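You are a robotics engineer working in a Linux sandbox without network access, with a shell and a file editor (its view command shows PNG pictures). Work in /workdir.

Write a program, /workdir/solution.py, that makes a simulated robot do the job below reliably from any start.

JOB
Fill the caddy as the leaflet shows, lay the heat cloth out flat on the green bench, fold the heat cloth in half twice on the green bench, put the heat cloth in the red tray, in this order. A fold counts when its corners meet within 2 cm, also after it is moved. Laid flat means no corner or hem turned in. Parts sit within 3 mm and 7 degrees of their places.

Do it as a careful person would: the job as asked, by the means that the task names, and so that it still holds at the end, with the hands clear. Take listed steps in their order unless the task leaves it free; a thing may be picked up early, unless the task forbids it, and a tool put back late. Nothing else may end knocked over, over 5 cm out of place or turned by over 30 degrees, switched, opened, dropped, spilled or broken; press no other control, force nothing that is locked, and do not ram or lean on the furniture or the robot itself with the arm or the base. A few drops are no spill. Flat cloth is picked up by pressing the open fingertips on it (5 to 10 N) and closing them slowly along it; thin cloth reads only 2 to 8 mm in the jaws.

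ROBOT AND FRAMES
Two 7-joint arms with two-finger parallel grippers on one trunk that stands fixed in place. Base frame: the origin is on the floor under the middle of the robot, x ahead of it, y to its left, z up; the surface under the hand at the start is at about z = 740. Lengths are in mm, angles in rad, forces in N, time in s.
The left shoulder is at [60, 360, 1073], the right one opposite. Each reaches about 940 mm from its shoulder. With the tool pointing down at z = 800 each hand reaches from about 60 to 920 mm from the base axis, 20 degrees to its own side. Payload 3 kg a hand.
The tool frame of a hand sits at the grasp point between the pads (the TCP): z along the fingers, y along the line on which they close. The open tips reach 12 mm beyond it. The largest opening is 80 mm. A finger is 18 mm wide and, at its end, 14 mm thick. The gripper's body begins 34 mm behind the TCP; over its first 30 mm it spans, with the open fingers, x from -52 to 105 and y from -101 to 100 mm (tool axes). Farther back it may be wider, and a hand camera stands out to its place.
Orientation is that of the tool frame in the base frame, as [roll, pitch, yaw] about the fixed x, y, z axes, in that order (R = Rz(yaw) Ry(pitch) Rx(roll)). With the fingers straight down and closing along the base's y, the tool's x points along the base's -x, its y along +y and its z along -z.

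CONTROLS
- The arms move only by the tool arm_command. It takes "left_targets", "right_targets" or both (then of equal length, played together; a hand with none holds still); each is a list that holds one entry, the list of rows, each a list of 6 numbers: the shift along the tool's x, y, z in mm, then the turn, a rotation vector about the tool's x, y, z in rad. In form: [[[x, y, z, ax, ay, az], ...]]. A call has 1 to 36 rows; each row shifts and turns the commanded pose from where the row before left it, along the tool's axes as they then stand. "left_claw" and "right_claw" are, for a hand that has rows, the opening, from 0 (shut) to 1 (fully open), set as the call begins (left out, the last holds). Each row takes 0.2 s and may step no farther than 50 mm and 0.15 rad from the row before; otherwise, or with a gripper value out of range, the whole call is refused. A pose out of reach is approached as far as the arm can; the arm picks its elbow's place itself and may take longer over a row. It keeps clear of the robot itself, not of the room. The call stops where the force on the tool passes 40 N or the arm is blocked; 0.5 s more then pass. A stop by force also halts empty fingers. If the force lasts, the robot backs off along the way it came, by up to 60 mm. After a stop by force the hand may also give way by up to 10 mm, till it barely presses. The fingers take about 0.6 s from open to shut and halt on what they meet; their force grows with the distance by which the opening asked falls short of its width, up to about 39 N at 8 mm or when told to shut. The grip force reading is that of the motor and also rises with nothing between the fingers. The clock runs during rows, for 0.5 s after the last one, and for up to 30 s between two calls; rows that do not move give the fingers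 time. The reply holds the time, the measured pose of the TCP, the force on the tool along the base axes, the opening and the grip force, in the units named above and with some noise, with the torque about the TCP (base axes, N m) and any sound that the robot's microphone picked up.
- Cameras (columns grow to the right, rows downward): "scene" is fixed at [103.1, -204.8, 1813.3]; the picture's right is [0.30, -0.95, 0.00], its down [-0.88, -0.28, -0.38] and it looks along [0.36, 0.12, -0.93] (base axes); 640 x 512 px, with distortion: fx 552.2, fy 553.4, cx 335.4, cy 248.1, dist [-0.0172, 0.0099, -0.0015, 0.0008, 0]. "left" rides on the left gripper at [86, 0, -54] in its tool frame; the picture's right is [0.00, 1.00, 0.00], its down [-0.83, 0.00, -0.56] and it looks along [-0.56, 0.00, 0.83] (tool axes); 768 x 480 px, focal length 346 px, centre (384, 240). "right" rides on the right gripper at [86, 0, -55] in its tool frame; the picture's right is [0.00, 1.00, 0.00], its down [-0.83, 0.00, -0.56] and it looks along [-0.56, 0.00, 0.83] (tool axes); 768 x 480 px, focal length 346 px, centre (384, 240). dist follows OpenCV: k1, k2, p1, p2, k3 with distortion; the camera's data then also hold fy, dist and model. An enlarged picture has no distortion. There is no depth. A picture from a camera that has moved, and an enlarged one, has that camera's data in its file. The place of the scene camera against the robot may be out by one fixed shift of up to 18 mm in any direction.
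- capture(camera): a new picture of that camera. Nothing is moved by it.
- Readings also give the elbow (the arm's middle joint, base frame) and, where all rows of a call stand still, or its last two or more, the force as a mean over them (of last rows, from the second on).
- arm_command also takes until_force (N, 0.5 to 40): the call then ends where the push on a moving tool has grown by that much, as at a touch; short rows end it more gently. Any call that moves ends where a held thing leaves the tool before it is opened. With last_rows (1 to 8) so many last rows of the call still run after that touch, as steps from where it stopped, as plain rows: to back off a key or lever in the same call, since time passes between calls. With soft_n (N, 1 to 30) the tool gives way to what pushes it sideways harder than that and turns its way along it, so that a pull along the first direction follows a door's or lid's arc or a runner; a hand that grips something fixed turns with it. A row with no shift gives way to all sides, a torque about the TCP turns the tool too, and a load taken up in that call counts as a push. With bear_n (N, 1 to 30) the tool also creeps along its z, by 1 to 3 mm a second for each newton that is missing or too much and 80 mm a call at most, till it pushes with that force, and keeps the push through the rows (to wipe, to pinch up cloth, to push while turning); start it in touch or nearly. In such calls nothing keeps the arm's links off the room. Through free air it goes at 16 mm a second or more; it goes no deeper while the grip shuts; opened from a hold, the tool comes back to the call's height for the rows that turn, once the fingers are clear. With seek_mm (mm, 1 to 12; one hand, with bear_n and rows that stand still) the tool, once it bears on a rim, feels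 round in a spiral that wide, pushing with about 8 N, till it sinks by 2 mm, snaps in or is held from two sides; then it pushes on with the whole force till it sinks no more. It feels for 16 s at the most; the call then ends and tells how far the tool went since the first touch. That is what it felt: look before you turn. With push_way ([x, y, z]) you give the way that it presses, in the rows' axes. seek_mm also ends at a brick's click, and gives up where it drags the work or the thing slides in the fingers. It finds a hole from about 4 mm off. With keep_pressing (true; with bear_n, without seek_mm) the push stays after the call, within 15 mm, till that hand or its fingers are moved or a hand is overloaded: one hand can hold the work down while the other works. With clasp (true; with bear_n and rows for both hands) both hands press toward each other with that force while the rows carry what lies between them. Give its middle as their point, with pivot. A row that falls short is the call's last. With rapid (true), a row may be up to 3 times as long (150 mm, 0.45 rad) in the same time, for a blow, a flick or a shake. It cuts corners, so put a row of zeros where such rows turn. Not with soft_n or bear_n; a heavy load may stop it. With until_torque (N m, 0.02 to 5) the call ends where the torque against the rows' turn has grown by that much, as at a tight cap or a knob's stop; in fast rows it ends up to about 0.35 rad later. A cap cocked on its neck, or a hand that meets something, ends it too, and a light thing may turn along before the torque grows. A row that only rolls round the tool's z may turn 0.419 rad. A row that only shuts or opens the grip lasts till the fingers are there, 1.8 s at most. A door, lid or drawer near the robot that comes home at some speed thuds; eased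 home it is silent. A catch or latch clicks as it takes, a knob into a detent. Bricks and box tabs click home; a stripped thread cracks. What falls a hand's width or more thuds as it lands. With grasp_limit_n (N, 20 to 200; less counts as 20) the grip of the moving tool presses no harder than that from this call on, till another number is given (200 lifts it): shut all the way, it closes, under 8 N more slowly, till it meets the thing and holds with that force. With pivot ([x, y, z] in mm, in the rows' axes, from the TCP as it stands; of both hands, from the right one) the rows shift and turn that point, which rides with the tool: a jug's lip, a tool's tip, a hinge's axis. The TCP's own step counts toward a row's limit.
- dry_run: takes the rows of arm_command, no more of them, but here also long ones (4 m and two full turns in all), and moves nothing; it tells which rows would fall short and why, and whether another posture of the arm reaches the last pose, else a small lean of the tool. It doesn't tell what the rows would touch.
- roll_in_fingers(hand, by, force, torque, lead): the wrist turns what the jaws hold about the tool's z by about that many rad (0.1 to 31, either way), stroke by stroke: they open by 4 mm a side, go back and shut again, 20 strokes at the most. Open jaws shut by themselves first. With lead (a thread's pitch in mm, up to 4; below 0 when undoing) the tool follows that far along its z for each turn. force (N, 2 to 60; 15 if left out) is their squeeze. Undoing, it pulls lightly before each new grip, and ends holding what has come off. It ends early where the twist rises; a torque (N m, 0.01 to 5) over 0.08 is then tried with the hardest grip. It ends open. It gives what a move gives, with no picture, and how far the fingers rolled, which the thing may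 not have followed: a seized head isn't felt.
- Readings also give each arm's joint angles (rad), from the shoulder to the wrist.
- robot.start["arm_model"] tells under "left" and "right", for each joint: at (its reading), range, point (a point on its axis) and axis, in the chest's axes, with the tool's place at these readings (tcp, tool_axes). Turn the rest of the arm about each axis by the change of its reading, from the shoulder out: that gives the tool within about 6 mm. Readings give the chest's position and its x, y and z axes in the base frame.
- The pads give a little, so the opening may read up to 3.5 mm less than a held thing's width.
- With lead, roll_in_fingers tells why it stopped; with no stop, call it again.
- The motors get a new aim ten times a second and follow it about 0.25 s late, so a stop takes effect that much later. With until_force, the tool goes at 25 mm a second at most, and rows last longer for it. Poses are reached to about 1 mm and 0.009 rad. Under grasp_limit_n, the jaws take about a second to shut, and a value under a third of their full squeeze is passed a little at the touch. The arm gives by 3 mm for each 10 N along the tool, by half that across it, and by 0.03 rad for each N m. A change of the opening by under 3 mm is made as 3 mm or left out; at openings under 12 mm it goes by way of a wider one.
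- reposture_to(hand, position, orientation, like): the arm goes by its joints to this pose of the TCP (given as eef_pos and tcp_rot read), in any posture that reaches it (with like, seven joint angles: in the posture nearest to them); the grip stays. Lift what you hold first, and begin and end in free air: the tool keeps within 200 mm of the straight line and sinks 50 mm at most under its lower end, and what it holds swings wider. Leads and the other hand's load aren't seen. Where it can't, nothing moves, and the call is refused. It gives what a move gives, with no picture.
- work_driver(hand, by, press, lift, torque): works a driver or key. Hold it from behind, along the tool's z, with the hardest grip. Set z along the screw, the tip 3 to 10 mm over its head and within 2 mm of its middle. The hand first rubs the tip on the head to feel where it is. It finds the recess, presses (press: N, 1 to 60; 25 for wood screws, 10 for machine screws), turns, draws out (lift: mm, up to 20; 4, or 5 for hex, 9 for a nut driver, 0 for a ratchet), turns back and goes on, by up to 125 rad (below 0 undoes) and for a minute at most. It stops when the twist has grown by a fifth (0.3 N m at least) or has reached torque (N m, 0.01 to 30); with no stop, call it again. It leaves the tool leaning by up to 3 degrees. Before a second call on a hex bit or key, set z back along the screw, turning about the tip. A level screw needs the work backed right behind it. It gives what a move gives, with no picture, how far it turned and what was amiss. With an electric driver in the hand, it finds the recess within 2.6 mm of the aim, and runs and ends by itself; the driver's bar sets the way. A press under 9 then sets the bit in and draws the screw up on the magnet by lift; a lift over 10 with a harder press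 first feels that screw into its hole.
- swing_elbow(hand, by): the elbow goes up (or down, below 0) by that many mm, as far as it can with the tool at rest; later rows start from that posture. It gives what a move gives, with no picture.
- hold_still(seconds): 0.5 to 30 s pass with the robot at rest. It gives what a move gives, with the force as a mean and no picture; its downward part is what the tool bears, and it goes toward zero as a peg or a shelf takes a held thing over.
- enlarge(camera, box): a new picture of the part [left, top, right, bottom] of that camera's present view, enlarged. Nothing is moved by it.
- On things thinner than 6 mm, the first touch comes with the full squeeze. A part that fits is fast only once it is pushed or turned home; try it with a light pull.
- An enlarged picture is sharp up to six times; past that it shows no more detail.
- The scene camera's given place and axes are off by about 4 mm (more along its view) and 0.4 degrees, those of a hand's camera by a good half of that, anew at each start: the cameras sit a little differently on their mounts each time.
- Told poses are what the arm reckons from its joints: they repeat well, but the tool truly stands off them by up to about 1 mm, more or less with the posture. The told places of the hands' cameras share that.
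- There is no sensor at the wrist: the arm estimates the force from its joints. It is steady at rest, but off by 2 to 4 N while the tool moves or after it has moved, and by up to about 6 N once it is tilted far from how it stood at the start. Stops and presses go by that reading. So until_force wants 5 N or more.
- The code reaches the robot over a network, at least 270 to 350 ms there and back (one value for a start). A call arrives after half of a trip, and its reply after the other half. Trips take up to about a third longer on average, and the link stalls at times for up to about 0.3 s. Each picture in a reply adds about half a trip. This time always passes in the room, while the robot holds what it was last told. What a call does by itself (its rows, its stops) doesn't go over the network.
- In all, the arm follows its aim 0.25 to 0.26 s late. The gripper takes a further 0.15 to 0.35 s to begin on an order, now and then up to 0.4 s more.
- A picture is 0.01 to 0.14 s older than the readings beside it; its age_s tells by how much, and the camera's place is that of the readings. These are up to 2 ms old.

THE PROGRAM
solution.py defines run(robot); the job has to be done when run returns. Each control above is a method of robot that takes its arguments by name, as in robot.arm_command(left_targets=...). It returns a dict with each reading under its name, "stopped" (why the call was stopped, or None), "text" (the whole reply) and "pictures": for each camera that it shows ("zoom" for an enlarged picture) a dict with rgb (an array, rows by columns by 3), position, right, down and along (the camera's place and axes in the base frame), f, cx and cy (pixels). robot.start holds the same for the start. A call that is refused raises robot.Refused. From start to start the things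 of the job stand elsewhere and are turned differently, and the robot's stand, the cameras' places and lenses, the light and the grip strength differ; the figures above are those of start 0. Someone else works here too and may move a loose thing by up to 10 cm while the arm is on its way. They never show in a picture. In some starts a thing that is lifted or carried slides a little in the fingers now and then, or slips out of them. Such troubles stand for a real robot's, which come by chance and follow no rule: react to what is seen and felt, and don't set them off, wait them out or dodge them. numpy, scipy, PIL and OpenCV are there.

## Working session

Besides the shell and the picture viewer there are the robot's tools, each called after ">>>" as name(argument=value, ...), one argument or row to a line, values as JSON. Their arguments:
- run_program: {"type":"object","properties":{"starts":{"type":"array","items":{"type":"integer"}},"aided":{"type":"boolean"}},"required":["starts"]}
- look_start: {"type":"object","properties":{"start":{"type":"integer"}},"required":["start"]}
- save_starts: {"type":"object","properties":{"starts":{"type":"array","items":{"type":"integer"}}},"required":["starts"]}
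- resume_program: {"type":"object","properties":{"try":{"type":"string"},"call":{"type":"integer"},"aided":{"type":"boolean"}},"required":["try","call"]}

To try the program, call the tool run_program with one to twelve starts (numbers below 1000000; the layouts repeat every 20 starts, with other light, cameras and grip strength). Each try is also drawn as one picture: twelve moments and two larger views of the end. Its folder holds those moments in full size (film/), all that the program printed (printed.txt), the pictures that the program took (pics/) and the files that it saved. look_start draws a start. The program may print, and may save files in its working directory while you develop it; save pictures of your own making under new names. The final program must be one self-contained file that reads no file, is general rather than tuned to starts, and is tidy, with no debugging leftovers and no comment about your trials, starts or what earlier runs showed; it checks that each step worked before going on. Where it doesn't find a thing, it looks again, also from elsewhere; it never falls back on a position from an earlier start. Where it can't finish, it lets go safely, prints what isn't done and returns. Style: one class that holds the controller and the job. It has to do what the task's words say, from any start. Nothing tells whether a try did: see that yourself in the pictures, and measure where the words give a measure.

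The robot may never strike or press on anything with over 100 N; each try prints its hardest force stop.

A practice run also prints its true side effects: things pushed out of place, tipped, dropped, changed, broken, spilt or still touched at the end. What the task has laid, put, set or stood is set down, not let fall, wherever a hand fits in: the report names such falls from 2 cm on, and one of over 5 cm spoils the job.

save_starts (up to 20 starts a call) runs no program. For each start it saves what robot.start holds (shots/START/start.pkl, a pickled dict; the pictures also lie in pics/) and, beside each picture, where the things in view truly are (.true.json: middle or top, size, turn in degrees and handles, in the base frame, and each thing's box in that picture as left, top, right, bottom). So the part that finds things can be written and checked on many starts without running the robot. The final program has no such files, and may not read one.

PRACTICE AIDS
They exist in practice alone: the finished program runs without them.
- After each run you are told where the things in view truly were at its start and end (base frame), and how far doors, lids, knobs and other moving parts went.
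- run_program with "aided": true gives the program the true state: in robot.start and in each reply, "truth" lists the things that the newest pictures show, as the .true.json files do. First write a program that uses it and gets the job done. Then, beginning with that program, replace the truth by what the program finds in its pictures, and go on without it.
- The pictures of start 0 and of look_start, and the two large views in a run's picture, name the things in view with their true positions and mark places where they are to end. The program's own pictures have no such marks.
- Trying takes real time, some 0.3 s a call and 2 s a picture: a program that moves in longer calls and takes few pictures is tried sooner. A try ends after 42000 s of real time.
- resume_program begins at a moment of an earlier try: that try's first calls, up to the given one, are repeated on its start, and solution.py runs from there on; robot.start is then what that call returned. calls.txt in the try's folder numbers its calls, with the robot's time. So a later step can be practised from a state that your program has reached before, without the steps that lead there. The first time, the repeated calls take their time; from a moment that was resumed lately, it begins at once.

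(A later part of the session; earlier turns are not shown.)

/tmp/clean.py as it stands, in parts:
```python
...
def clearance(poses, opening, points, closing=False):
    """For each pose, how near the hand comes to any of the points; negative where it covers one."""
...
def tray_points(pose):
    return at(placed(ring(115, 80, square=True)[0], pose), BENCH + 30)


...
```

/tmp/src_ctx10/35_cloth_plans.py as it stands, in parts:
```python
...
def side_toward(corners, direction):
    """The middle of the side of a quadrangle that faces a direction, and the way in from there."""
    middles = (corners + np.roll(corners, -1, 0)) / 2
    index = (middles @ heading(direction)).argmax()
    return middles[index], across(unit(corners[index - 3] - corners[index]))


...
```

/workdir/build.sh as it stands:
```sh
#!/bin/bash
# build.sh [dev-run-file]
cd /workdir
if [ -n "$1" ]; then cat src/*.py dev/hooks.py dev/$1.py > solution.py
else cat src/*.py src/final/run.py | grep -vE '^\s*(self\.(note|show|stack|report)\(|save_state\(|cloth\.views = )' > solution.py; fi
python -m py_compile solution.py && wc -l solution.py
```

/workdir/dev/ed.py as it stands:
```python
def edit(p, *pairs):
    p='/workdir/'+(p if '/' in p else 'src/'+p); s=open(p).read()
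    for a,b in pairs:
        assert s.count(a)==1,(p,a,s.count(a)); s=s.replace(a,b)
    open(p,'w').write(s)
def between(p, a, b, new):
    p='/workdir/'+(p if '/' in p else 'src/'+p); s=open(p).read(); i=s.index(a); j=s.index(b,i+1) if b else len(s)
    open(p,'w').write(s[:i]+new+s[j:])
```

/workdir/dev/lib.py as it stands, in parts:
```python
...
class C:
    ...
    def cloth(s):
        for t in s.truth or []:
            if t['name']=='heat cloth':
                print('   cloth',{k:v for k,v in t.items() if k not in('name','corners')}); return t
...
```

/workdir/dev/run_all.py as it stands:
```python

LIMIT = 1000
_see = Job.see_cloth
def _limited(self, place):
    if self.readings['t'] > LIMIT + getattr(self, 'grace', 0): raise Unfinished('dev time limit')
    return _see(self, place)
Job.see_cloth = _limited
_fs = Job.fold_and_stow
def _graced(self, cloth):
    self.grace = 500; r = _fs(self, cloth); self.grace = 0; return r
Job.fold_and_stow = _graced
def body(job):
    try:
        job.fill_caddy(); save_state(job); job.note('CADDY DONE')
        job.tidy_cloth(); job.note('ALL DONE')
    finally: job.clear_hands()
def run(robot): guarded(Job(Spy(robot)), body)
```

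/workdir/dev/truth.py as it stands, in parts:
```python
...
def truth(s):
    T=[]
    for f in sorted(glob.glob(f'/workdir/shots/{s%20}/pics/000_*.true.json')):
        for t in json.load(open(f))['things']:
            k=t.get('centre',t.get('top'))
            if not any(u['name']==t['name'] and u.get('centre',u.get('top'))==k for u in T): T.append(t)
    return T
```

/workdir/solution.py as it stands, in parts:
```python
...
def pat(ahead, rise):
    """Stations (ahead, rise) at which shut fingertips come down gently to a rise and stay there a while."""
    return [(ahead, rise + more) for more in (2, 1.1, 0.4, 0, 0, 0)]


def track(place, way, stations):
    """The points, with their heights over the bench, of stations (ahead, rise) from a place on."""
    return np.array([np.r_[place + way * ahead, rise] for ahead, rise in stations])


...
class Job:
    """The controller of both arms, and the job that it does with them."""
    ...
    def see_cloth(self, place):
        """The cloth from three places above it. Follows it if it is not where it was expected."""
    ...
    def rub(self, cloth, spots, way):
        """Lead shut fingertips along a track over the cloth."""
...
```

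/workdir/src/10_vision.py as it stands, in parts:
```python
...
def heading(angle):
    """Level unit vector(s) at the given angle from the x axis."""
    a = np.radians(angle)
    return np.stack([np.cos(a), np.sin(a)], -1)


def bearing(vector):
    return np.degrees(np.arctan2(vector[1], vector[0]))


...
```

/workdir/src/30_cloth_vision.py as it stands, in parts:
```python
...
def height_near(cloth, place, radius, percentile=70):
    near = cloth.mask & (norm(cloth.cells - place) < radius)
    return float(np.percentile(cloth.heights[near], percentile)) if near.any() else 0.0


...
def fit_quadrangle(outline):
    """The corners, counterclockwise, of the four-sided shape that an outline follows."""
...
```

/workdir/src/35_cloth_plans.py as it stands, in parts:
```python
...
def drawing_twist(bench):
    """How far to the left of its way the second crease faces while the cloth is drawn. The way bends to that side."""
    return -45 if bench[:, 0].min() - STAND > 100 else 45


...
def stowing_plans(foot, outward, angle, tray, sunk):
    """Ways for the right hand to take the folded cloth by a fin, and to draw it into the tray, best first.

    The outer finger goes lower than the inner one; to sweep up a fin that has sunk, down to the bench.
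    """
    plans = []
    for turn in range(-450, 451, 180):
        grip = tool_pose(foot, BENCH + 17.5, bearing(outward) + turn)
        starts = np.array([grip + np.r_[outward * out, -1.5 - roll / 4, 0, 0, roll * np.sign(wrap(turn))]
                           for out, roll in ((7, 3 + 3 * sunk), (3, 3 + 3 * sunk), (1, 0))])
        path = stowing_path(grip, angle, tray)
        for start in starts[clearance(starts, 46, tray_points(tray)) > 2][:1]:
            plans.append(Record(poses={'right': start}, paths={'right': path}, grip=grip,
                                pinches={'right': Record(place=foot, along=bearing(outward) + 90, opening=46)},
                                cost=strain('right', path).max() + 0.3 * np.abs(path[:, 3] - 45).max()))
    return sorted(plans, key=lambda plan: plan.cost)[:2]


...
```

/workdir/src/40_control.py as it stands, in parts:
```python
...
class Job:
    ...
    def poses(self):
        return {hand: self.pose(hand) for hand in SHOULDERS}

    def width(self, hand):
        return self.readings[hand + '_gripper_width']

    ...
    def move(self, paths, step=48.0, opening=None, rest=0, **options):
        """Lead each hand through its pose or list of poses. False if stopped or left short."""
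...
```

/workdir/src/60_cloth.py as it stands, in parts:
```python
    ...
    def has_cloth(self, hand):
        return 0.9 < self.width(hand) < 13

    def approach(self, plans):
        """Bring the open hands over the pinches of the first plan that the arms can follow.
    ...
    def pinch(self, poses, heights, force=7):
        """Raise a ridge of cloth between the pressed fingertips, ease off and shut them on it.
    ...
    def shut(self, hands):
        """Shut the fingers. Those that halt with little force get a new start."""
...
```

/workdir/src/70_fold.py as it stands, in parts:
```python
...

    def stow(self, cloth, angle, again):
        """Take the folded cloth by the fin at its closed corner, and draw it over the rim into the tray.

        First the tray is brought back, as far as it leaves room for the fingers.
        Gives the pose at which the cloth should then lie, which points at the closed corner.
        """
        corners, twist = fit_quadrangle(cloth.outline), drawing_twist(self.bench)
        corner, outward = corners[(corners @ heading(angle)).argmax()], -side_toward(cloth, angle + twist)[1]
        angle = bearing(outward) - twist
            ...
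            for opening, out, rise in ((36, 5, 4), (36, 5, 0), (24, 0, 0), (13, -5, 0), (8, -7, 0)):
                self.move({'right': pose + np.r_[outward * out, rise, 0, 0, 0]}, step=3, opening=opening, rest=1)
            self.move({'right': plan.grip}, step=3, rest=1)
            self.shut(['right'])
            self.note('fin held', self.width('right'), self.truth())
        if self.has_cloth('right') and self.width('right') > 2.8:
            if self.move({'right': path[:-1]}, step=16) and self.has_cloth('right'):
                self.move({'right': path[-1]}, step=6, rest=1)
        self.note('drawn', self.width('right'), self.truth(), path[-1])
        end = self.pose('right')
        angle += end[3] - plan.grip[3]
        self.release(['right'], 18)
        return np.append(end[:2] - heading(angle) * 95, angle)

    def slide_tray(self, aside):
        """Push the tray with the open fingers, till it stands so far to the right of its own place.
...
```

```bash
cd /workdir && python - <<'E'
import sys; sys.path.insert(0,'dev')
from ed import *
edit('35_cloth_plans.py',
("""    The outer finger goes lower than the inner one; to sweep up a fin that has sunk, down to the bench.
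    \"\"\"
    plans = []
""","""    The outer finger goes lower than the inner one. Where the fin has sunk, they stand so as to pinch up a new one.
    \"\"\"
    plans, opening = [], 42 if sunk else 46
"""),
("for out, roll in ((7, 3 + 3 * sunk), (3, 3 + 3 * sunk), (1, 0))])","for out, roll in (((-2, 4), (-5, 4)) if sunk else ((7, 3), (3, 3), (1, 0)))])"),
("starts[clearance(starts, 46, tray_points(tray)) > 2]","starts[clearance(starts, opening, tray_points(tray)) > 2]"),
("along=bearing(outward) + 90, opening=46)","along=bearing(outward) + 90, opening=opening)"))
between('70_fold.py',"    def stow(self, cloth, angle, again):","        self.note('drawn'",'''    def sweep_fin(self, pose, outward, grip):
        """Come down around a standing fin, close the fingers in steps so that it stays upright, and grip it."""
        if all(self.move({'right': pose + (0, 0, rise, 0, 0, 0)}, step=step) for rise, step in ((25, 20), (4, 5))):
            for opening, out, rise in ((36, 5, 4), (36, 5, 0), (24, 0, 0), (13, -5, 0), (8, -7, 0)):
                self.move({'right': pose + np.r_[outward * out, rise, 0, 0, 0]}, step=3, opening=opening, rest=1)
            self.move({'right': grip}, step=3, rest=1)
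            self.shut(['right'])

    def stow(self, cloth, angle, again):
        """Take the folded cloth by the fin at its closed corner, and draw it over the rim into the tray.

        First the tray is brought back, as far as it leaves room for the fingers.
        Gives the pose at which the cloth should then lie, which points at the closed corner.
        """
        corners, twist = fit_quadrangle(cloth.outline), drawing_twist(self.bench)
        corner, outward = corners[(corners @ heading(angle)).argmax()], -side_toward(cloth, angle + twist)[1]
        angle = bearing(outward) - twist
        foot = corner - heading(angle - twist) * 19 - outward * 14
        sunk = again and height_near(cloth, foot, 9) < 13
        self.note('fin', foot, 'corner', corner, 'angle', angle, height_near(cloth, foot, 9), sunk)
        self.slide_tray(np.clip(self.tray_home[1] + 136 - min(corner[1], foot[1] + 46 * outward[1]), 0, 52))
        plan = self.approach(stowing_plans(foot, outward, angle, self.tray, sunk))
        self.show(cloth, plan, 'STOW')
        if plan is None:
            return np.append(cloth.centre, angle)
        path = plan.paths['right']
        if sunk:
            self.pinch(plan.poses, {'right': 10}, 8)
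        else:
            self.sweep_fin(plan.poses['right'], outward, plan.grip)
        self.note('fin held', self.width('right'), self.truth())
        if self.has_cloth('right') and self.width('right') > 2.8:
            if self.move({'right': path[:-1]}, step=16) and self.has_cloth('right'):
                self.move({'right': path[-1]}, step=6, rest=1)
''')
E
cat src/40_control.py | sed -n 1,200p
```

```text
# ---------------------------------------------------------------- the job

PATIENCE = 6000.0  # time after which the cloth is not spread anew


class Unfinished(Exception):
    """A step of the job could not be done."""


class Job:
    """The controller of both arms, and the job that it does with them."""

    def __init__(self, robot):
        self.robot = robot
        self.readings = robot.hold_still(seconds=0.5)
        self.cameras = {hand: self.camera_on(hand) for hand in SHOULDERS}
        self.parking = {'left': tool_pose((400, 330), 1080, -40), 'right': tool_pose((400, -350), 1080, 20)}
        self.bench = self.leaflet = self.tray = self.tray_home = self.caddy = self.covered = self.square = None
        self.held = None   # the part that was last taken
        self.loose = []    # parts that stand on the bench
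        self.seated = []   # parts that stand in the caddy
        self.failures = []  # poses of parts, and of the tool, at which a part could not be taken
        self.avoided = []  # places at which a pinch caught no cloth, or did no good
        self.released = []  # places at which the cloth was last let go
        self.bias = 45.0   # the diagonal along which the cloth is drawn, as an angle from the work square's

    # ------------------------------------------------------------ moving

    def pose(self, hand):
        """The tool's pose, with its yaw counted on through the turns that the wrist has made."""
        turn = Rotation.from_euler('xyz', self.readings[hand + '_tcp_rot']) * DOWN.inv()
        pose = np.r_[self.readings[hand + '_eef_pos'], turn.as_euler('ZYX', degrees=True)]
        twist = np.degrees(self.readings[hand + '_joint angles'][6]) * (1 if hand == 'left' else -1)
        rough = bearing(wrist_offset(hand, pose)) + twist
        pose[3] = rough + wrap(pose[3] - rough)
        return pose

    def poses(self):
        return {hand: self.pose(hand) for hand in SHOULDERS}

    def width(self, hand):
        return self.readings[hand + '_gripper_width']

    def force(self, hand):
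        return np.array(self.readings[hand + '_wrist_force'])

    def steps(self, paths, step):
        """The hands' common way through their paths, as poses by row and hand. All end together."""
        ways = [np.vstack([self.pose(hand), path]) for hand, path in paths.items()]
        corners = np.stack([np.pad(way, ((max(map(len, ways)) - len(way), 0), (0, 0)), 'edge') for way in ways], 1)
        poses = [corners[0]]
        for start, end in zip(corners, corners[1:]):
            tenths = np.array([rows_between(leg) for leg in np.linspace(start, end, 11, axis=1)])
            count = max(norm(end[:, :3] - start[:, :3]).max() / step, 10 * norm(tenths[..., 3:]).max() / 0.14, 0.5)
            poses.extend(np.linspace(start, end, int(np.ceil(count)) + 1)[1:])
        return np.array(poses)

    def move(self, paths, step=48.0, opening=None, rest=0, **options):
        """Lead each hand through its pose or list of poses. False if stopped or left short."""
        poses = self.steps(paths, step)
        poses = np.concatenate([poses] + [poses[-1:]] * rest)
        for first in range(0, len(poses) - 1, 36):
            command = dict(options)
            for index, hand in enumerate(paths):
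                command[hand + '_targets'] = [rows_between(poses[first:first + 37, index])]
                if opening is not None:
                    command[hand + '_claw'] = (opening[hand] if isinstance(opening, dict) else opening) / 80
            self.readings = self.robot.arm_command(**command)
            goals = poses[first:first + 37][-1]
            missed = max(norm(self.pose(hand)[:3] - goal[:3]) for hand, goal in zip(paths, goals))
            if self.readings['stopped'] or missed > 12:
                return False
        return True

    def grip(self, hands, opening, rows=1, **options):
        """Set the opening of hands that stand still, or with None keep it."""
        for hand in hands:
            options[hand + '_targets'] = [[[0.0] * 6] * rows]
            if opening is not None:
                options[hand + '_claw'] = opening / 80
        self.readings = self.robot.arm_command(**options)

    def can_follow(self, paths):
        """Whether the arms can go along these paths from where they are."""
        poses = self.steps(paths, 48.0)
        poses = poses[np.unique(np.linspace(0, len(poses) - 1, 37).astype(int))]
        rows = {hand + '_targets': [rows_between(poses[:, index])] for index, hand in enumerate(paths)}
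        try:
            return 'every row is in reach' in self.robot.dry_run(**rows)['text']
        except self.robot.Refused:
            return False

    def way(self, hand, start, goal, height):
        """Poses that lead up to a height at least, across within reach, and down to a goal."""
        def slow_climb(pose, top):  # among the things on the bench the rows are short
            return [raised(pose, level) for level in np.arange(pose[2] + 22, min(top - 10, 930), 22)]

        ends = raised([start, goal], 0)
        ends[:, 2] = np.maximum([start[2], goal[2]], height)
        count = 2 + int(max(norm(ends[1, :3] - ends[0, :3]) / 44, np.abs(ends[1, 3:] - ends[0, 3:]).sum() / 7.8))
        level = within_reach(hand, np.linspace(*ends, count))
        if self.leaflet is not None and height < LEAFLET_TOP + 40:
            if clearance(level, 60, leaflet_points(self.leaflet)).min() < 15:
                return self.way(hand, start, goal, height + 30)
        return np.vstack(slow_climb(start, ends[0, 2]) + [level] + slow_climb(goal, ends[1, 2])[::-1] + [goal])

    def travel(self, hand, goal, height, opening=None):
        """Go to a pose over the top of things, and come to rest there."""
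        return self.move({hand: self.way(hand, self.pose(hand), goal, height)}, opening=opening, rest=1)

    def reach(self, hand, goal, height, opening=None):
        """Travel with an empty hand. Where the arm is wound up or jams, give it its usual posture, then the other arm too."""
        for jammed in ([hand] * (self.winding(hand) > 1.5), [hand], [OTHER[hand], hand]):
            for arm in jammed:
                self.reset_posture(arm)
            if self.travel(hand, goal, height, opening):
                return
        raise Unfinished(f'the {hand} hand cannot get to {np.round(goal[:3])}')

    def winding(self, hand):
        """How far the upper arm is twisted. Much of that swings the elbow out when the arm is drawn in."""
        return abs(self.readings[hand + '_joint angles'][2])

    def reset_posture(self, hand, *over):
        """Take a hand up and, by the joints, ahead of its shoulder and then high over poses, with the elbow on top."""
        self.move({hand: within_reach(hand, raised([self.pose(hand)], max(self.pose(hand)[2], 1120)))})
        for goal in within_reach(hand, raised([tool_pose(SHOULDERS[hand] + (400, 0, 0), 0), *over], 1120)):
            turn, yaw = np.radians([bearing(wrist_offset(hand, goal)), goal[3]]) * (1 if hand == 'left' else -1)
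            with suppress(self.robot.Refused):
                self.readings = self.robot.reposture_to(
                    hand=hand, position=goal[:3].tolist(), orientation=orientation(goal).as_euler('xyz').tolist(),
                    like=[-float(turn), 0.0, 0.0, 2.2, 0.0, 1.0, float(yaw - turn)])

    def unwind(self, hand):
        """Give an arm that is wound up its usual posture, and bring the hand back. False if it did not get there."""
        pose = self.pose(hand)
        if self.winding(hand) < 1.2:
            return True
        self.reset_posture(hand, pose)
        return self.travel(hand, pose, 960)

    # ------------------------------------------------------------ looking

    def tool(self, hand):
        return self.pose(hand)[:3], orientation(self.pose(hand))

    def camera_on(self, hand):
        """How a hand's camera sits on its tool."""
        view = make_view(self.robot.capture(camera=hand)['pictures'][hand], self.tool(hand), self.width(hand))
        tcp, turn = self.tool(hand)
        return Record(offset=turn.inv().apply(view.position - tcp), axes=turn.inv().as_matrix() @ view.axes,
                      focal=view.focal, centre=view.centre, size=np.array(view.rgb.shape[1::-1]),
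                      error=np.zeros(6), cast=None)

    def look(self, hand, target=None, half=0.0):
        """A view of a hand's camera: all of it, or enlarged to a half width around a target."""
        camera, (tcp, turn) = self.cameras[hand], self.tool(hand)
        if target is None:
            picture = self.robot.capture(camera=hand)['pictures'][hand]
        else:
            local = (turn.inv().apply(target - tcp) - camera.offset) @ camera.axes
            size = np.minimum(camera.size * half * camera.focal / local[2] / camera.size[1], camera.size / 2)
            middle = np.clip(camera.centre + camera.focal * local[:2] / local[2], size, camera.size - size)
            frame = np.r_[middle - size, middle + size].round().astype(int).tolist()
            picture = self.robot.enlarge(camera=hand, box=frame)['pictures']['zoom']
        view = make_view(picture, (tcp, turn), self.width(hand))
        view.cast = camera.cast
        mount(view, camera.error)
        return view

    def look_from(self, place, height, pitch=34.0, yaw=0.0, target=None, half=0.0, hand='left'):
        """A view with a hand's camera at a place; a pitch of 34 makes it look straight down."""
        if not self.has_cloth(OTHER[hand]):
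            self.park(OTHER[hand])
        pose = pose_with(self.cameras[hand].offset, at(place, height), tool_pose(place, 0, yaw, pitch))
        self.reach(hand, within_reach(hand, pose[None])[0], min(pose[2], 1060), opening=80)
        return self.look(hand, target, half)

    def park(self, hand):
        """Take a hand out of the way; first straight away from the other one, if that is near."""
        pose, away = self.pose(hand), self.pose(hand)[:3] - self.pose(OTHER[hand])[:3]
        if norm(pose[:3] - self.parking[hand][:3]) > 20:
            if norm(away) < 230:
                aside = pose + np.r_[unit(away[:2]) * 100, 0, 0.4 * (OUTWARD[hand] - pose[3]), 0, 0]
                self.travel(hand, raised(aside, max(pose[2], 930)), 930)
            self.reach(hand, self.parking[hand], 1000, opening=80)
            if self.winding(hand) > 0.6:
                self.reset_posture(hand)
                self.reach(hand, self.parking[hand], 1000)

    def things(self, but=None):
        """Points on each thing that rises high above the bench."""
        return ([caddy_points(self.caddy), leaflet_points(self.leaflet)]
                + [part_points(part.name, part.pose) for part in self.loose if part is not but]
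                + [part_points(part.name, self.hole_pose(part.hole), HOLE_FLOOR) for part in self.seated])

    def obstacles(self, but=None):
        return np.vstack(self.things(but) + [tray_points(self.tray), wall_points(self.bench)])
```

```bash
cd /workdir && sed -n 1,60p src/60_cloth.py; sed -n 137,345p src/60_cloth.py; cat src/final/run.py
```

```text
    # ------------------------------------------------------------ handling the cloth

    def free_room(self, cells):
        """How far places are from the things on the bench and from its edge."""
        return np.minimum(self.room_at(cells), -gap(self.bench, cells))

    def spot_cloth(self):
        """The rough place of the cloth, from wide views."""
        cells = grid((150, -700), (1000, 700), 5)
        views = [self.look_from(place, 1230) for place in ((520, 150), (520, -80))]
        for view, thing in product(views, self.things()):
            hide(view, thing)
        mask = largest(heap(views, cells, self.bench))
        return cells[mask].mean(0) if mask.any() else self.tray[:2]

    def see_tray(self):
        """Measure the tray's place again, with the right camera; at first also that end of the bench."""
        views = [self.look_from(self.tray[:2] + shift, 1230, hand='right') for shift in ((30, 250), (30, 0))]
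        if self.tray_home is None:
            self.cameras['right'].cast = views[0].cast = views[1].cast = colour_cast(views)
            self.bench = box((0, 0, 0), (self.bench[:, 0].min(), find_bench(views)[:, 1].min()), self.bench.max(0))
        self.tray = find_tray(views, self.bench)

    def align_camera(self, hand):
        """Correct the place of a hand's camera, by looking down at the bench both ways round."""
        place = (SHOULDERS[hand][:2] + (420, 0)) * (1, 0.45)
        yaw = bearing(place - SHOULDERS[hand][:2])
        views = [self.look_from(place, 1230, 34, yaw + turn, hand=hand) for turn in (90, -90)]
        shift = mounting_shift(views, grid(place - 300, place + 300, 1.5))
        self.note('aligned', hand, shift)
        self.cameras[hand].error[:2] += shift

    def viewer(self, place):
        """The hand whose camera looks best at a place."""
        return 'left' if norm(place - self.tray[:2]) > 170 else 'right'

    def see_cloth(self, place):
        """The cloth from three places above it. Follows it if it is not where it was expected."""
        for _ in range(4):
            hand = self.viewer(place)
            yaw = LOOKING[hand]
            views = [self.look_from(place + turned(offset, yaw), 1230, pitch, yaw, at(place, BENCH), 255, hand)
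                     for *offset, pitch in ((150, -115, 46), (150, 115, 46), (20, 0, 34))]
            for view, thing in product(views, self.things()):
                hide(view, thing)
            cells = grid(place - 260, place + 260, 1.25)
            cloth = find_cloth(views, cells, gap(self.bench, cells) < -3)
            self.note('cloth', cloth and (cloth.centre, cloth.share))
            if cloth is None:
                place = self.spot_cloth()
                continue
            cloth.views = views
            middle = (cloth.outline.min(0) + cloth.outline.max(0)) / 2
            if norm(middle - place) < 20 or norm(cloth.outline - place).max() < 250:
                break
            place = middle
        if cloth is None:
            raise Unfinished('the cloth was not found')
        return cloth

    def rise(self, hands):
        self.move({hand: [self.pose(hand) + (0, 0, 15, 0, 0, 0)] for hand in hands}, step=5)
        self.move({hand: [raised(self.pose(hand), 900)] for hand in hands}, step=22)

    def lift_cloth(self, paths):
        """Lift the cloth along the paths, slowly at first. False if it was lost or the way was barred."""
        return (self.move({hand: path[0] for hand, path in paths.items()}, step=22)
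                and self.move({hand: path[1:] for hand, path in paths.items()}, rest=1)
                and all(map(self.has_cloth, paths)))

    def lead(self, paths, step, rest=0):
        """Lead the held cloth along paths. False if it was lost or the way was barred.

        A light grip may be reported as lost while the cloth is still between the fingers; then the move goes on.
        """
        for stops in range(12):
            rows = self.steps(paths, step)
            if not all(map(self.has_cloth, paths)):
                break
            if self.move(paths, step=step, rest=rest):
                return True
            if 'left the tool' not in self.readings['text'] and (stops > 1 or 'out of reach' not in self.readings['text']):
                break
            reached = norm(rows - list(map(self.pose, paths))).sum(1).argmin()
            paths = dict(zip(paths, rows[min(reached + 1, len(rows) - 1):].swapaxes(0, 1)))
        return False

    def lead_in_legs(self, paths, legs):
        """Lead the held cloth along paths, in legs of (poses, step, rest). False if it was lost or the way was barred."""
        ends = np.cumsum([leg[0] for leg in legs])
        return all(self.lead({hand: path[end - count:end] for hand, path in paths.items()}, step, rest)
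                   for end, (count, step, rest) in zip(ends, legs))

    def lay_with_both(self, hem_side, flip, bundled):
        """Stretch the cloth that hangs from both hands and lay it on the work square, turned over if asked.

        The pinched hem is on its far side (1) or its near one (-1).
        """
        def swing(place, height, span):
            return swinging_paths(self.poses(), [(*place, height, turn, span)])

        def has_room(place):  # a wall stands behind the bench
            return self.room_at(place + hem).min() > 5 and (place + 0.8 * hem)[:, 0].max() < self.bench[:, 0].max() - 105

        middle, turn = self.square[:2], self.square[2]
        loose = self.move(swing(middle, HANG, 400 if bundled else CLOTH - 2 * INSET + 8), step=2.5, until_force=6)
        taut = station_of(self.poses())[4] - (0 if loose else 12)
        self.note('taut', taut, [(self.width(h), self.force(h)) for h in SHOULDERS])
        if not all(map(self.has_cloth, SHOULDERS)):
            return
        hem = across(heading(turn)) * np.linspace(-CLOTH / 2, CLOTH / 2, 11)[:, None]
        way, spans = -hem_side if flip else hem_side, np.arange(taut, min(taut, 290) - 1, -50)
        for side, reach, aside, span, most in product((way, -way), range(124, 0, -12), (0, -20), spans, (430, 380)):
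            ahead = heading(turn) * side
            end = placed((reach * side, aside), self.square)
            run = next((run for run in range(most, 330, -10) if has_room(end - ahead * run)), 330)
            start = swing(end - ahead * run, HANG - 15, span)
            paths = {hand: laying_path(hand, pose[:2], pose[3], -ahead * run, 1066, self.obstacles(), pose[4] * (span < 260))
                     for hand, pose in facing((*end, 900, turn, span)).items()}
            if all(path is not None for path in paths.values()) and self.can_follow(
                    {hand: np.vstack([start[hand], path]) for hand, path in paths.items()}):
                self.note('lay', side, reach, run, aside, span, side != hem_side)
                self.bias *= side * hem_side
                if self.lead(start, 30):
                    self.lay(paths, side == hem_side)
                return

    def lay(self, paths, hem_ahead):
        """Let the hanging cloth come to rest at the start of the paths, lay it down along them, and let go.

        A pinched hem that is ahead would fall under the cloth. So it is drawn out and pressed flat.
        """
        if self.lead_in_legs(paths, ((1, 30, 3), (2, 20, 0), (3, 48, 0), (1, 10, 0))) and hem_ahead:
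            self.note('laid', [self.width(h) for h in paths])
            ends = {hand: path[-1] - (0, 0, 5, 0, 0, 0) for hand, path in paths.items()}
            self.undo_pinch(ends, 54)
            self.grip(ends, 0, rows=2)
            if not any(map(self.has_cloth, paths)):
                self.move({hand: smoothing_path(end, unit((end - paths[hand][-2])[:2])) for hand, end in ends.items()},
                          step=4, until_force=25)
        if all(self.pose(hand)[2] < BENCH + 60 for hand in paths):
            self.release(paths, 36 * any(map(self.has_cloth, paths)))

    def lay_with_one(self, hand):
        """Lift the cloth by one point and lay it across the work square. If that fails, let it sink there."""
        self.park(OTHER[hand])
        self.lift_cloth(lifting_paths({hand: self.pose(hand)}, self.square))
        middle, angles = self.square[:2], self.square[2] + np.array([45, -45, 20, -20, 0]) * (1 if hand == 'left' else -1)
        paths = (laying_path(hand, middle + heading(angle) * reach, angle, -(reach + 270) * heading(angle), 1210, self.obstacles())
                 for reach in range(220, 0, -30) for angle in angles)
        for path in islice((path for path in paths if path is not None and self.can_follow({hand: path})), 1):
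            self.note('one', path[-1], path[0])
            self.lay({hand: path}, False)
        if self.has_cloth(hand):
            self.note('SINK')
            self.travel(hand, air_pose(hand, middle, BENCH + 50, self.pose(hand)[3]), 1000)
            self.release([hand])

    def put_cloth_down(self):
        """If the cloth is still held, lay it out with one hand."""
        holding = list(filter(self.has_cloth, SHOULDERS))
        if holding:
            self.grip(holding, 0, rows=2)
            self.grip([OTHER[holding[-1]]], 50, rows=2)
            self.lay_with_one(holding[-1])

    def rub(self, cloth, spots, way):
        """Lead shut fingertips along a track over the cloth."""
        plan = self.approach(rubbing_plans(cloth, spots, way, self.obstacles()))
        if plan is None:
            return
        self.show(cloth, plan, 'rub')
        if self.touch(plan.poses, dict.fromkeys(plan.poses, 4)):
            self.move({plan.hand: plan.track}, step=4, until_force=25)
            self.note('rubstop', self.readings['stopped'])
        self.rise(plan.poses)
        self.move(plan.back)
        self.note('rubbed', self.truth())

    def relay(self, cloth, choices, flip=False):
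        """Take the cloth by the pinches of one of the choices and lay it out, turned over if asked.

        Gives the pinches by which it was held, or None if it was left as it lay, since one missed.
        """
        choices = [(worth - 0.4 * sum(norm(pinch.place - spot) < 45 for pinch in pinches for spot in self.avoided), pinches)
                   for worth, pinches in choices]
        plan = self.approach(spreading_plans(choices, self.square, self.obstacles()))
        if plan is None:
            raise Unfinished('the cloth is out of reach')
        self.show(cloth, plan, ('FLIP ' if flip else '') + ' '.join(f'{p.kind[:2]}{p.worth:.1f}' for h, p in sorted(plan.pinches.items())))
        self.note('kinds', {hand: pinch.kind for hand, pinch in plan.pinches.items()})
        hands = self.pinch(plan.poses, {hand: 0.6 * height_near(cloth, pose[:2], 25) for hand, pose in plan.poses.items()})
        if len(hands) < len(plan.poses) and not (hands and len(self.avoided) > 3):
            self.avoided += [pinch.place for hand, pinch in plan.pinches.items() if hand not in hands]
            self.undo_pinch(plan.poses, 36)
            self.rise(plan.poses)
            self.move(plan.back)
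            return None
        if len(hands) == 2 and self.lift_cloth(plan.paths):
            *middle, _, angle, _ = station_of(plan.poses)
            self.bias = self.bias + self.square[2] - angle if cloth.share > 0.48 else 45.0
            self.lay_with_both(1 if (middle - cloth.centre) @ heading(angle) > 0 else -1, flip, self.released and cloth.share < 0.7)
        self.put_cloth_down()
        self.avoided = [self.pose(hand)[:2] for hand in hands if plan.pinches[hand].kind == 'hem']
        return plan.pinches

    def unfold(self, place):
        """Open a fold that went wrong and lies at a pose, by the top layer at the corners farthest from the creases."""
        self.make_room()
        for deep in (1, 2, 1, 2):
            cloth = self.see_cloth(place[:2])
            holds = find_holds(cloth, deep)
            depths = np.array([hold.place @ heading(place[2]) + 15 * (hold.angle > 125) for hold in holds])
            self.avoided = []
            with suppress(Unfinished):
                if self.relay(cloth, hem_choices(cloth, list(compress(holds, depths < depths.min() + 50)))):
                    return

    def spread_cloth(self):
        """Lay the cloth out and rub it smooth till it lies flat.

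        It is held by ever better holds, and at last by two corners. Where that opens nothing, two layers may
        have been held, and the next holds are deep. A steep tent is pressed open. What is turned in underneath is
        left to trail once more; if it stays, the cloth is laid the other side up, where it can be stroked open.
        """
        def tries(flaw):
            return [old for old in rubbed if norm(flaw.place - old.place) < 30 and flaw.way @ old.way > 0.3
                    and max(flaw.lack, flaw.height) > 0.7 * max(old.lack, old.height)]

        def chances(flaw):
            if not flipped and (flat and flaw.lack < 7 and flaw.height < 14 if flaw.tent else flaw.height < 9):
                return 0
            return 1 + (flaw.height > 13) if flat or flaw.lack < 5 else 3 if flaw.height > 11 else 2

        place, rubbed, hung, share, flip, flipped = self.spot_cloth(), [], 0, 0, False, False
        while self.readings['t'] < PATIENCE:
            cloth = self.see_cloth(place)
            place, flaws = cloth.centre, find_flaws(cloth)
            self.note('flaws', is_flat(cloth, 8), [(f.place.round(), round(f.lack), round(f.height), round(f.thickness), 'T' * bool(f.tent), len(tries(f))) for f in flaws])
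            worst = max(flaws, key=lambda flaw: flaw.lack, default=None)
            lack = worst.lack if worst else 0
            nearly = cloth.share > 0.8 and lack < 75
            flat = is_flat(cloth, 14 if rubbed else 8) and lack < 14 and all(flaw.height < 25 for flaw in flaws)
            due = [flaw for flaw in flaws if len(tries(flaw)) < chances(flaw)]
            if nearly and due and len(rubbed) < 12 and (hung >= 1 + (lack > 30 and not flip) or flat):
                flaw = min(due, key=lambda flaw: len(tries(flaw)))
                flaw.stroked = not tries(flaw)[-1].stroked if tries(flaw) and flipped else flip or not flaw.tent
                self.rub(cloth, stroking(flaw) if flaw.stroked else pressing(flaw), flaw.way)
                rubbed.append(flaw)
            elif flat:
                self.show(cloth, None, 'FLAT')
                return cloth
            else:
                pressed_in = bool(worst and tries(worst) and (lack < 30 or worst.height < 12))
                flip = nearly and hung + pressed_in > 1
                bundled = cloth.share < 0.45 and self.released
                deep = abs(cloth.share - share) < 0.04 and share < 0.7 and not bundled
                holds = find_holds(cloth, deep)
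                for hold in holds:
                    hold.worth *= 0.75 if nearly and lack > 9 and (hold.place - worst.place) @ worst.way > -60 else 1
                    hold.vain = cloth.share < 0.7 and any(norm(hold.place - spot) < 55 for spot in self.released)
                pinches = self.relay(cloth, bundle_choices(cloth, holds, self.released) if bundled else hem_choices(cloth, holds), flip)
                if pinches:
                    corners = [pinch.place for pinch in pinches.values() if pinch.kind == 'corner']
                    wide = len(corners) == 2 and norm(corners[0] - corners[1]) > 245 and cloth.share > 0.45
                    place, rubbed, hung = self.square[:2], [], 1 if flip else hung + (wide and not deep or nearly / 2)
                    share, flipped = 0 if deep else cloth.share, flipped or flip
        raise Unfinished('the cloth would not lie flat and fold true')

    def work(self):
        """Do the steps of the job in their order. If one fails, say what is left undone."""
        steps = {'fill the caddy': self.fill_caddy, 'lay out, fold and put away the cloth': self.tidy_cloth}
        try:
            for name, step in list(steps.items()):
                step()
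                del steps[name]
        except (Unfinished, self.robot.Refused) as trouble:
            print(f'Not done: {"; ".join(steps)} ({trouble}).')
        finally:
            try:
                self.clear_hands()
            except (Unfinished, self.robot.Refused) as trouble:
                print(f'Not done: clear the hands ({trouble}).')


def run(robot):
    Job(robot).work()
```

```bash
cd /workdir && sed 's/^LIMIT = 1000/LIMIT = 1750/' dev/run_all.py > dev/run_all2.py && cat >> dev/run_all2.py <<'E'
_stow = Job.stow
def _flatten(self, cloth, angle, again):
    twist = drawing_twist(self.bench)
    if not again and twist < 0:
        corners = fit_quadrangle(cloth.outline)
        corner, outward = corners[(corners @ heading(angle)).argmax()], -side_toward(cloth, angle + twist)[1]
        foot = corner - heading(bearing(outward) - 2 * twist) * 19 - outward * 14
        self.rub(cloth, track(foot, outward, [(-10, 20), (-4, 8)] + pat(2, 4)), outward)
        cloth = self.see_cloth(cloth.centre); again = True
    return _stow(self, cloth, angle, again)
Job.stow = _flatten
E
Q=1 timeout 500 python dev/smoke.py 133_start240 132_start221 2>&1 | tail -5; ./build.sh run_all2; python -m py_compile solution.py
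```

```text
2619 solution.py
start240 [ 437. -486.    0.] sq [ 490. -190.   20.] half [450. -30. 110.] (0, 0) q (array([ 522., -287.,  200.]), 45, ('r', 22, array([ 722., -588.]), -154)) [  -6.  -18. -134.] [90, 14, 0] 3.2
start221 [ 542. -435.    0.] sq [530.  10.   0.] half [570. -70.  -2.] (88, 0) q (array([ 617., -128.,  -70.]), -45, ('r', 22, array([260.,   0.]), -150)) [  -5.   -5. -135.] [90, 0, 0] 2.7
2630 solution.py
```

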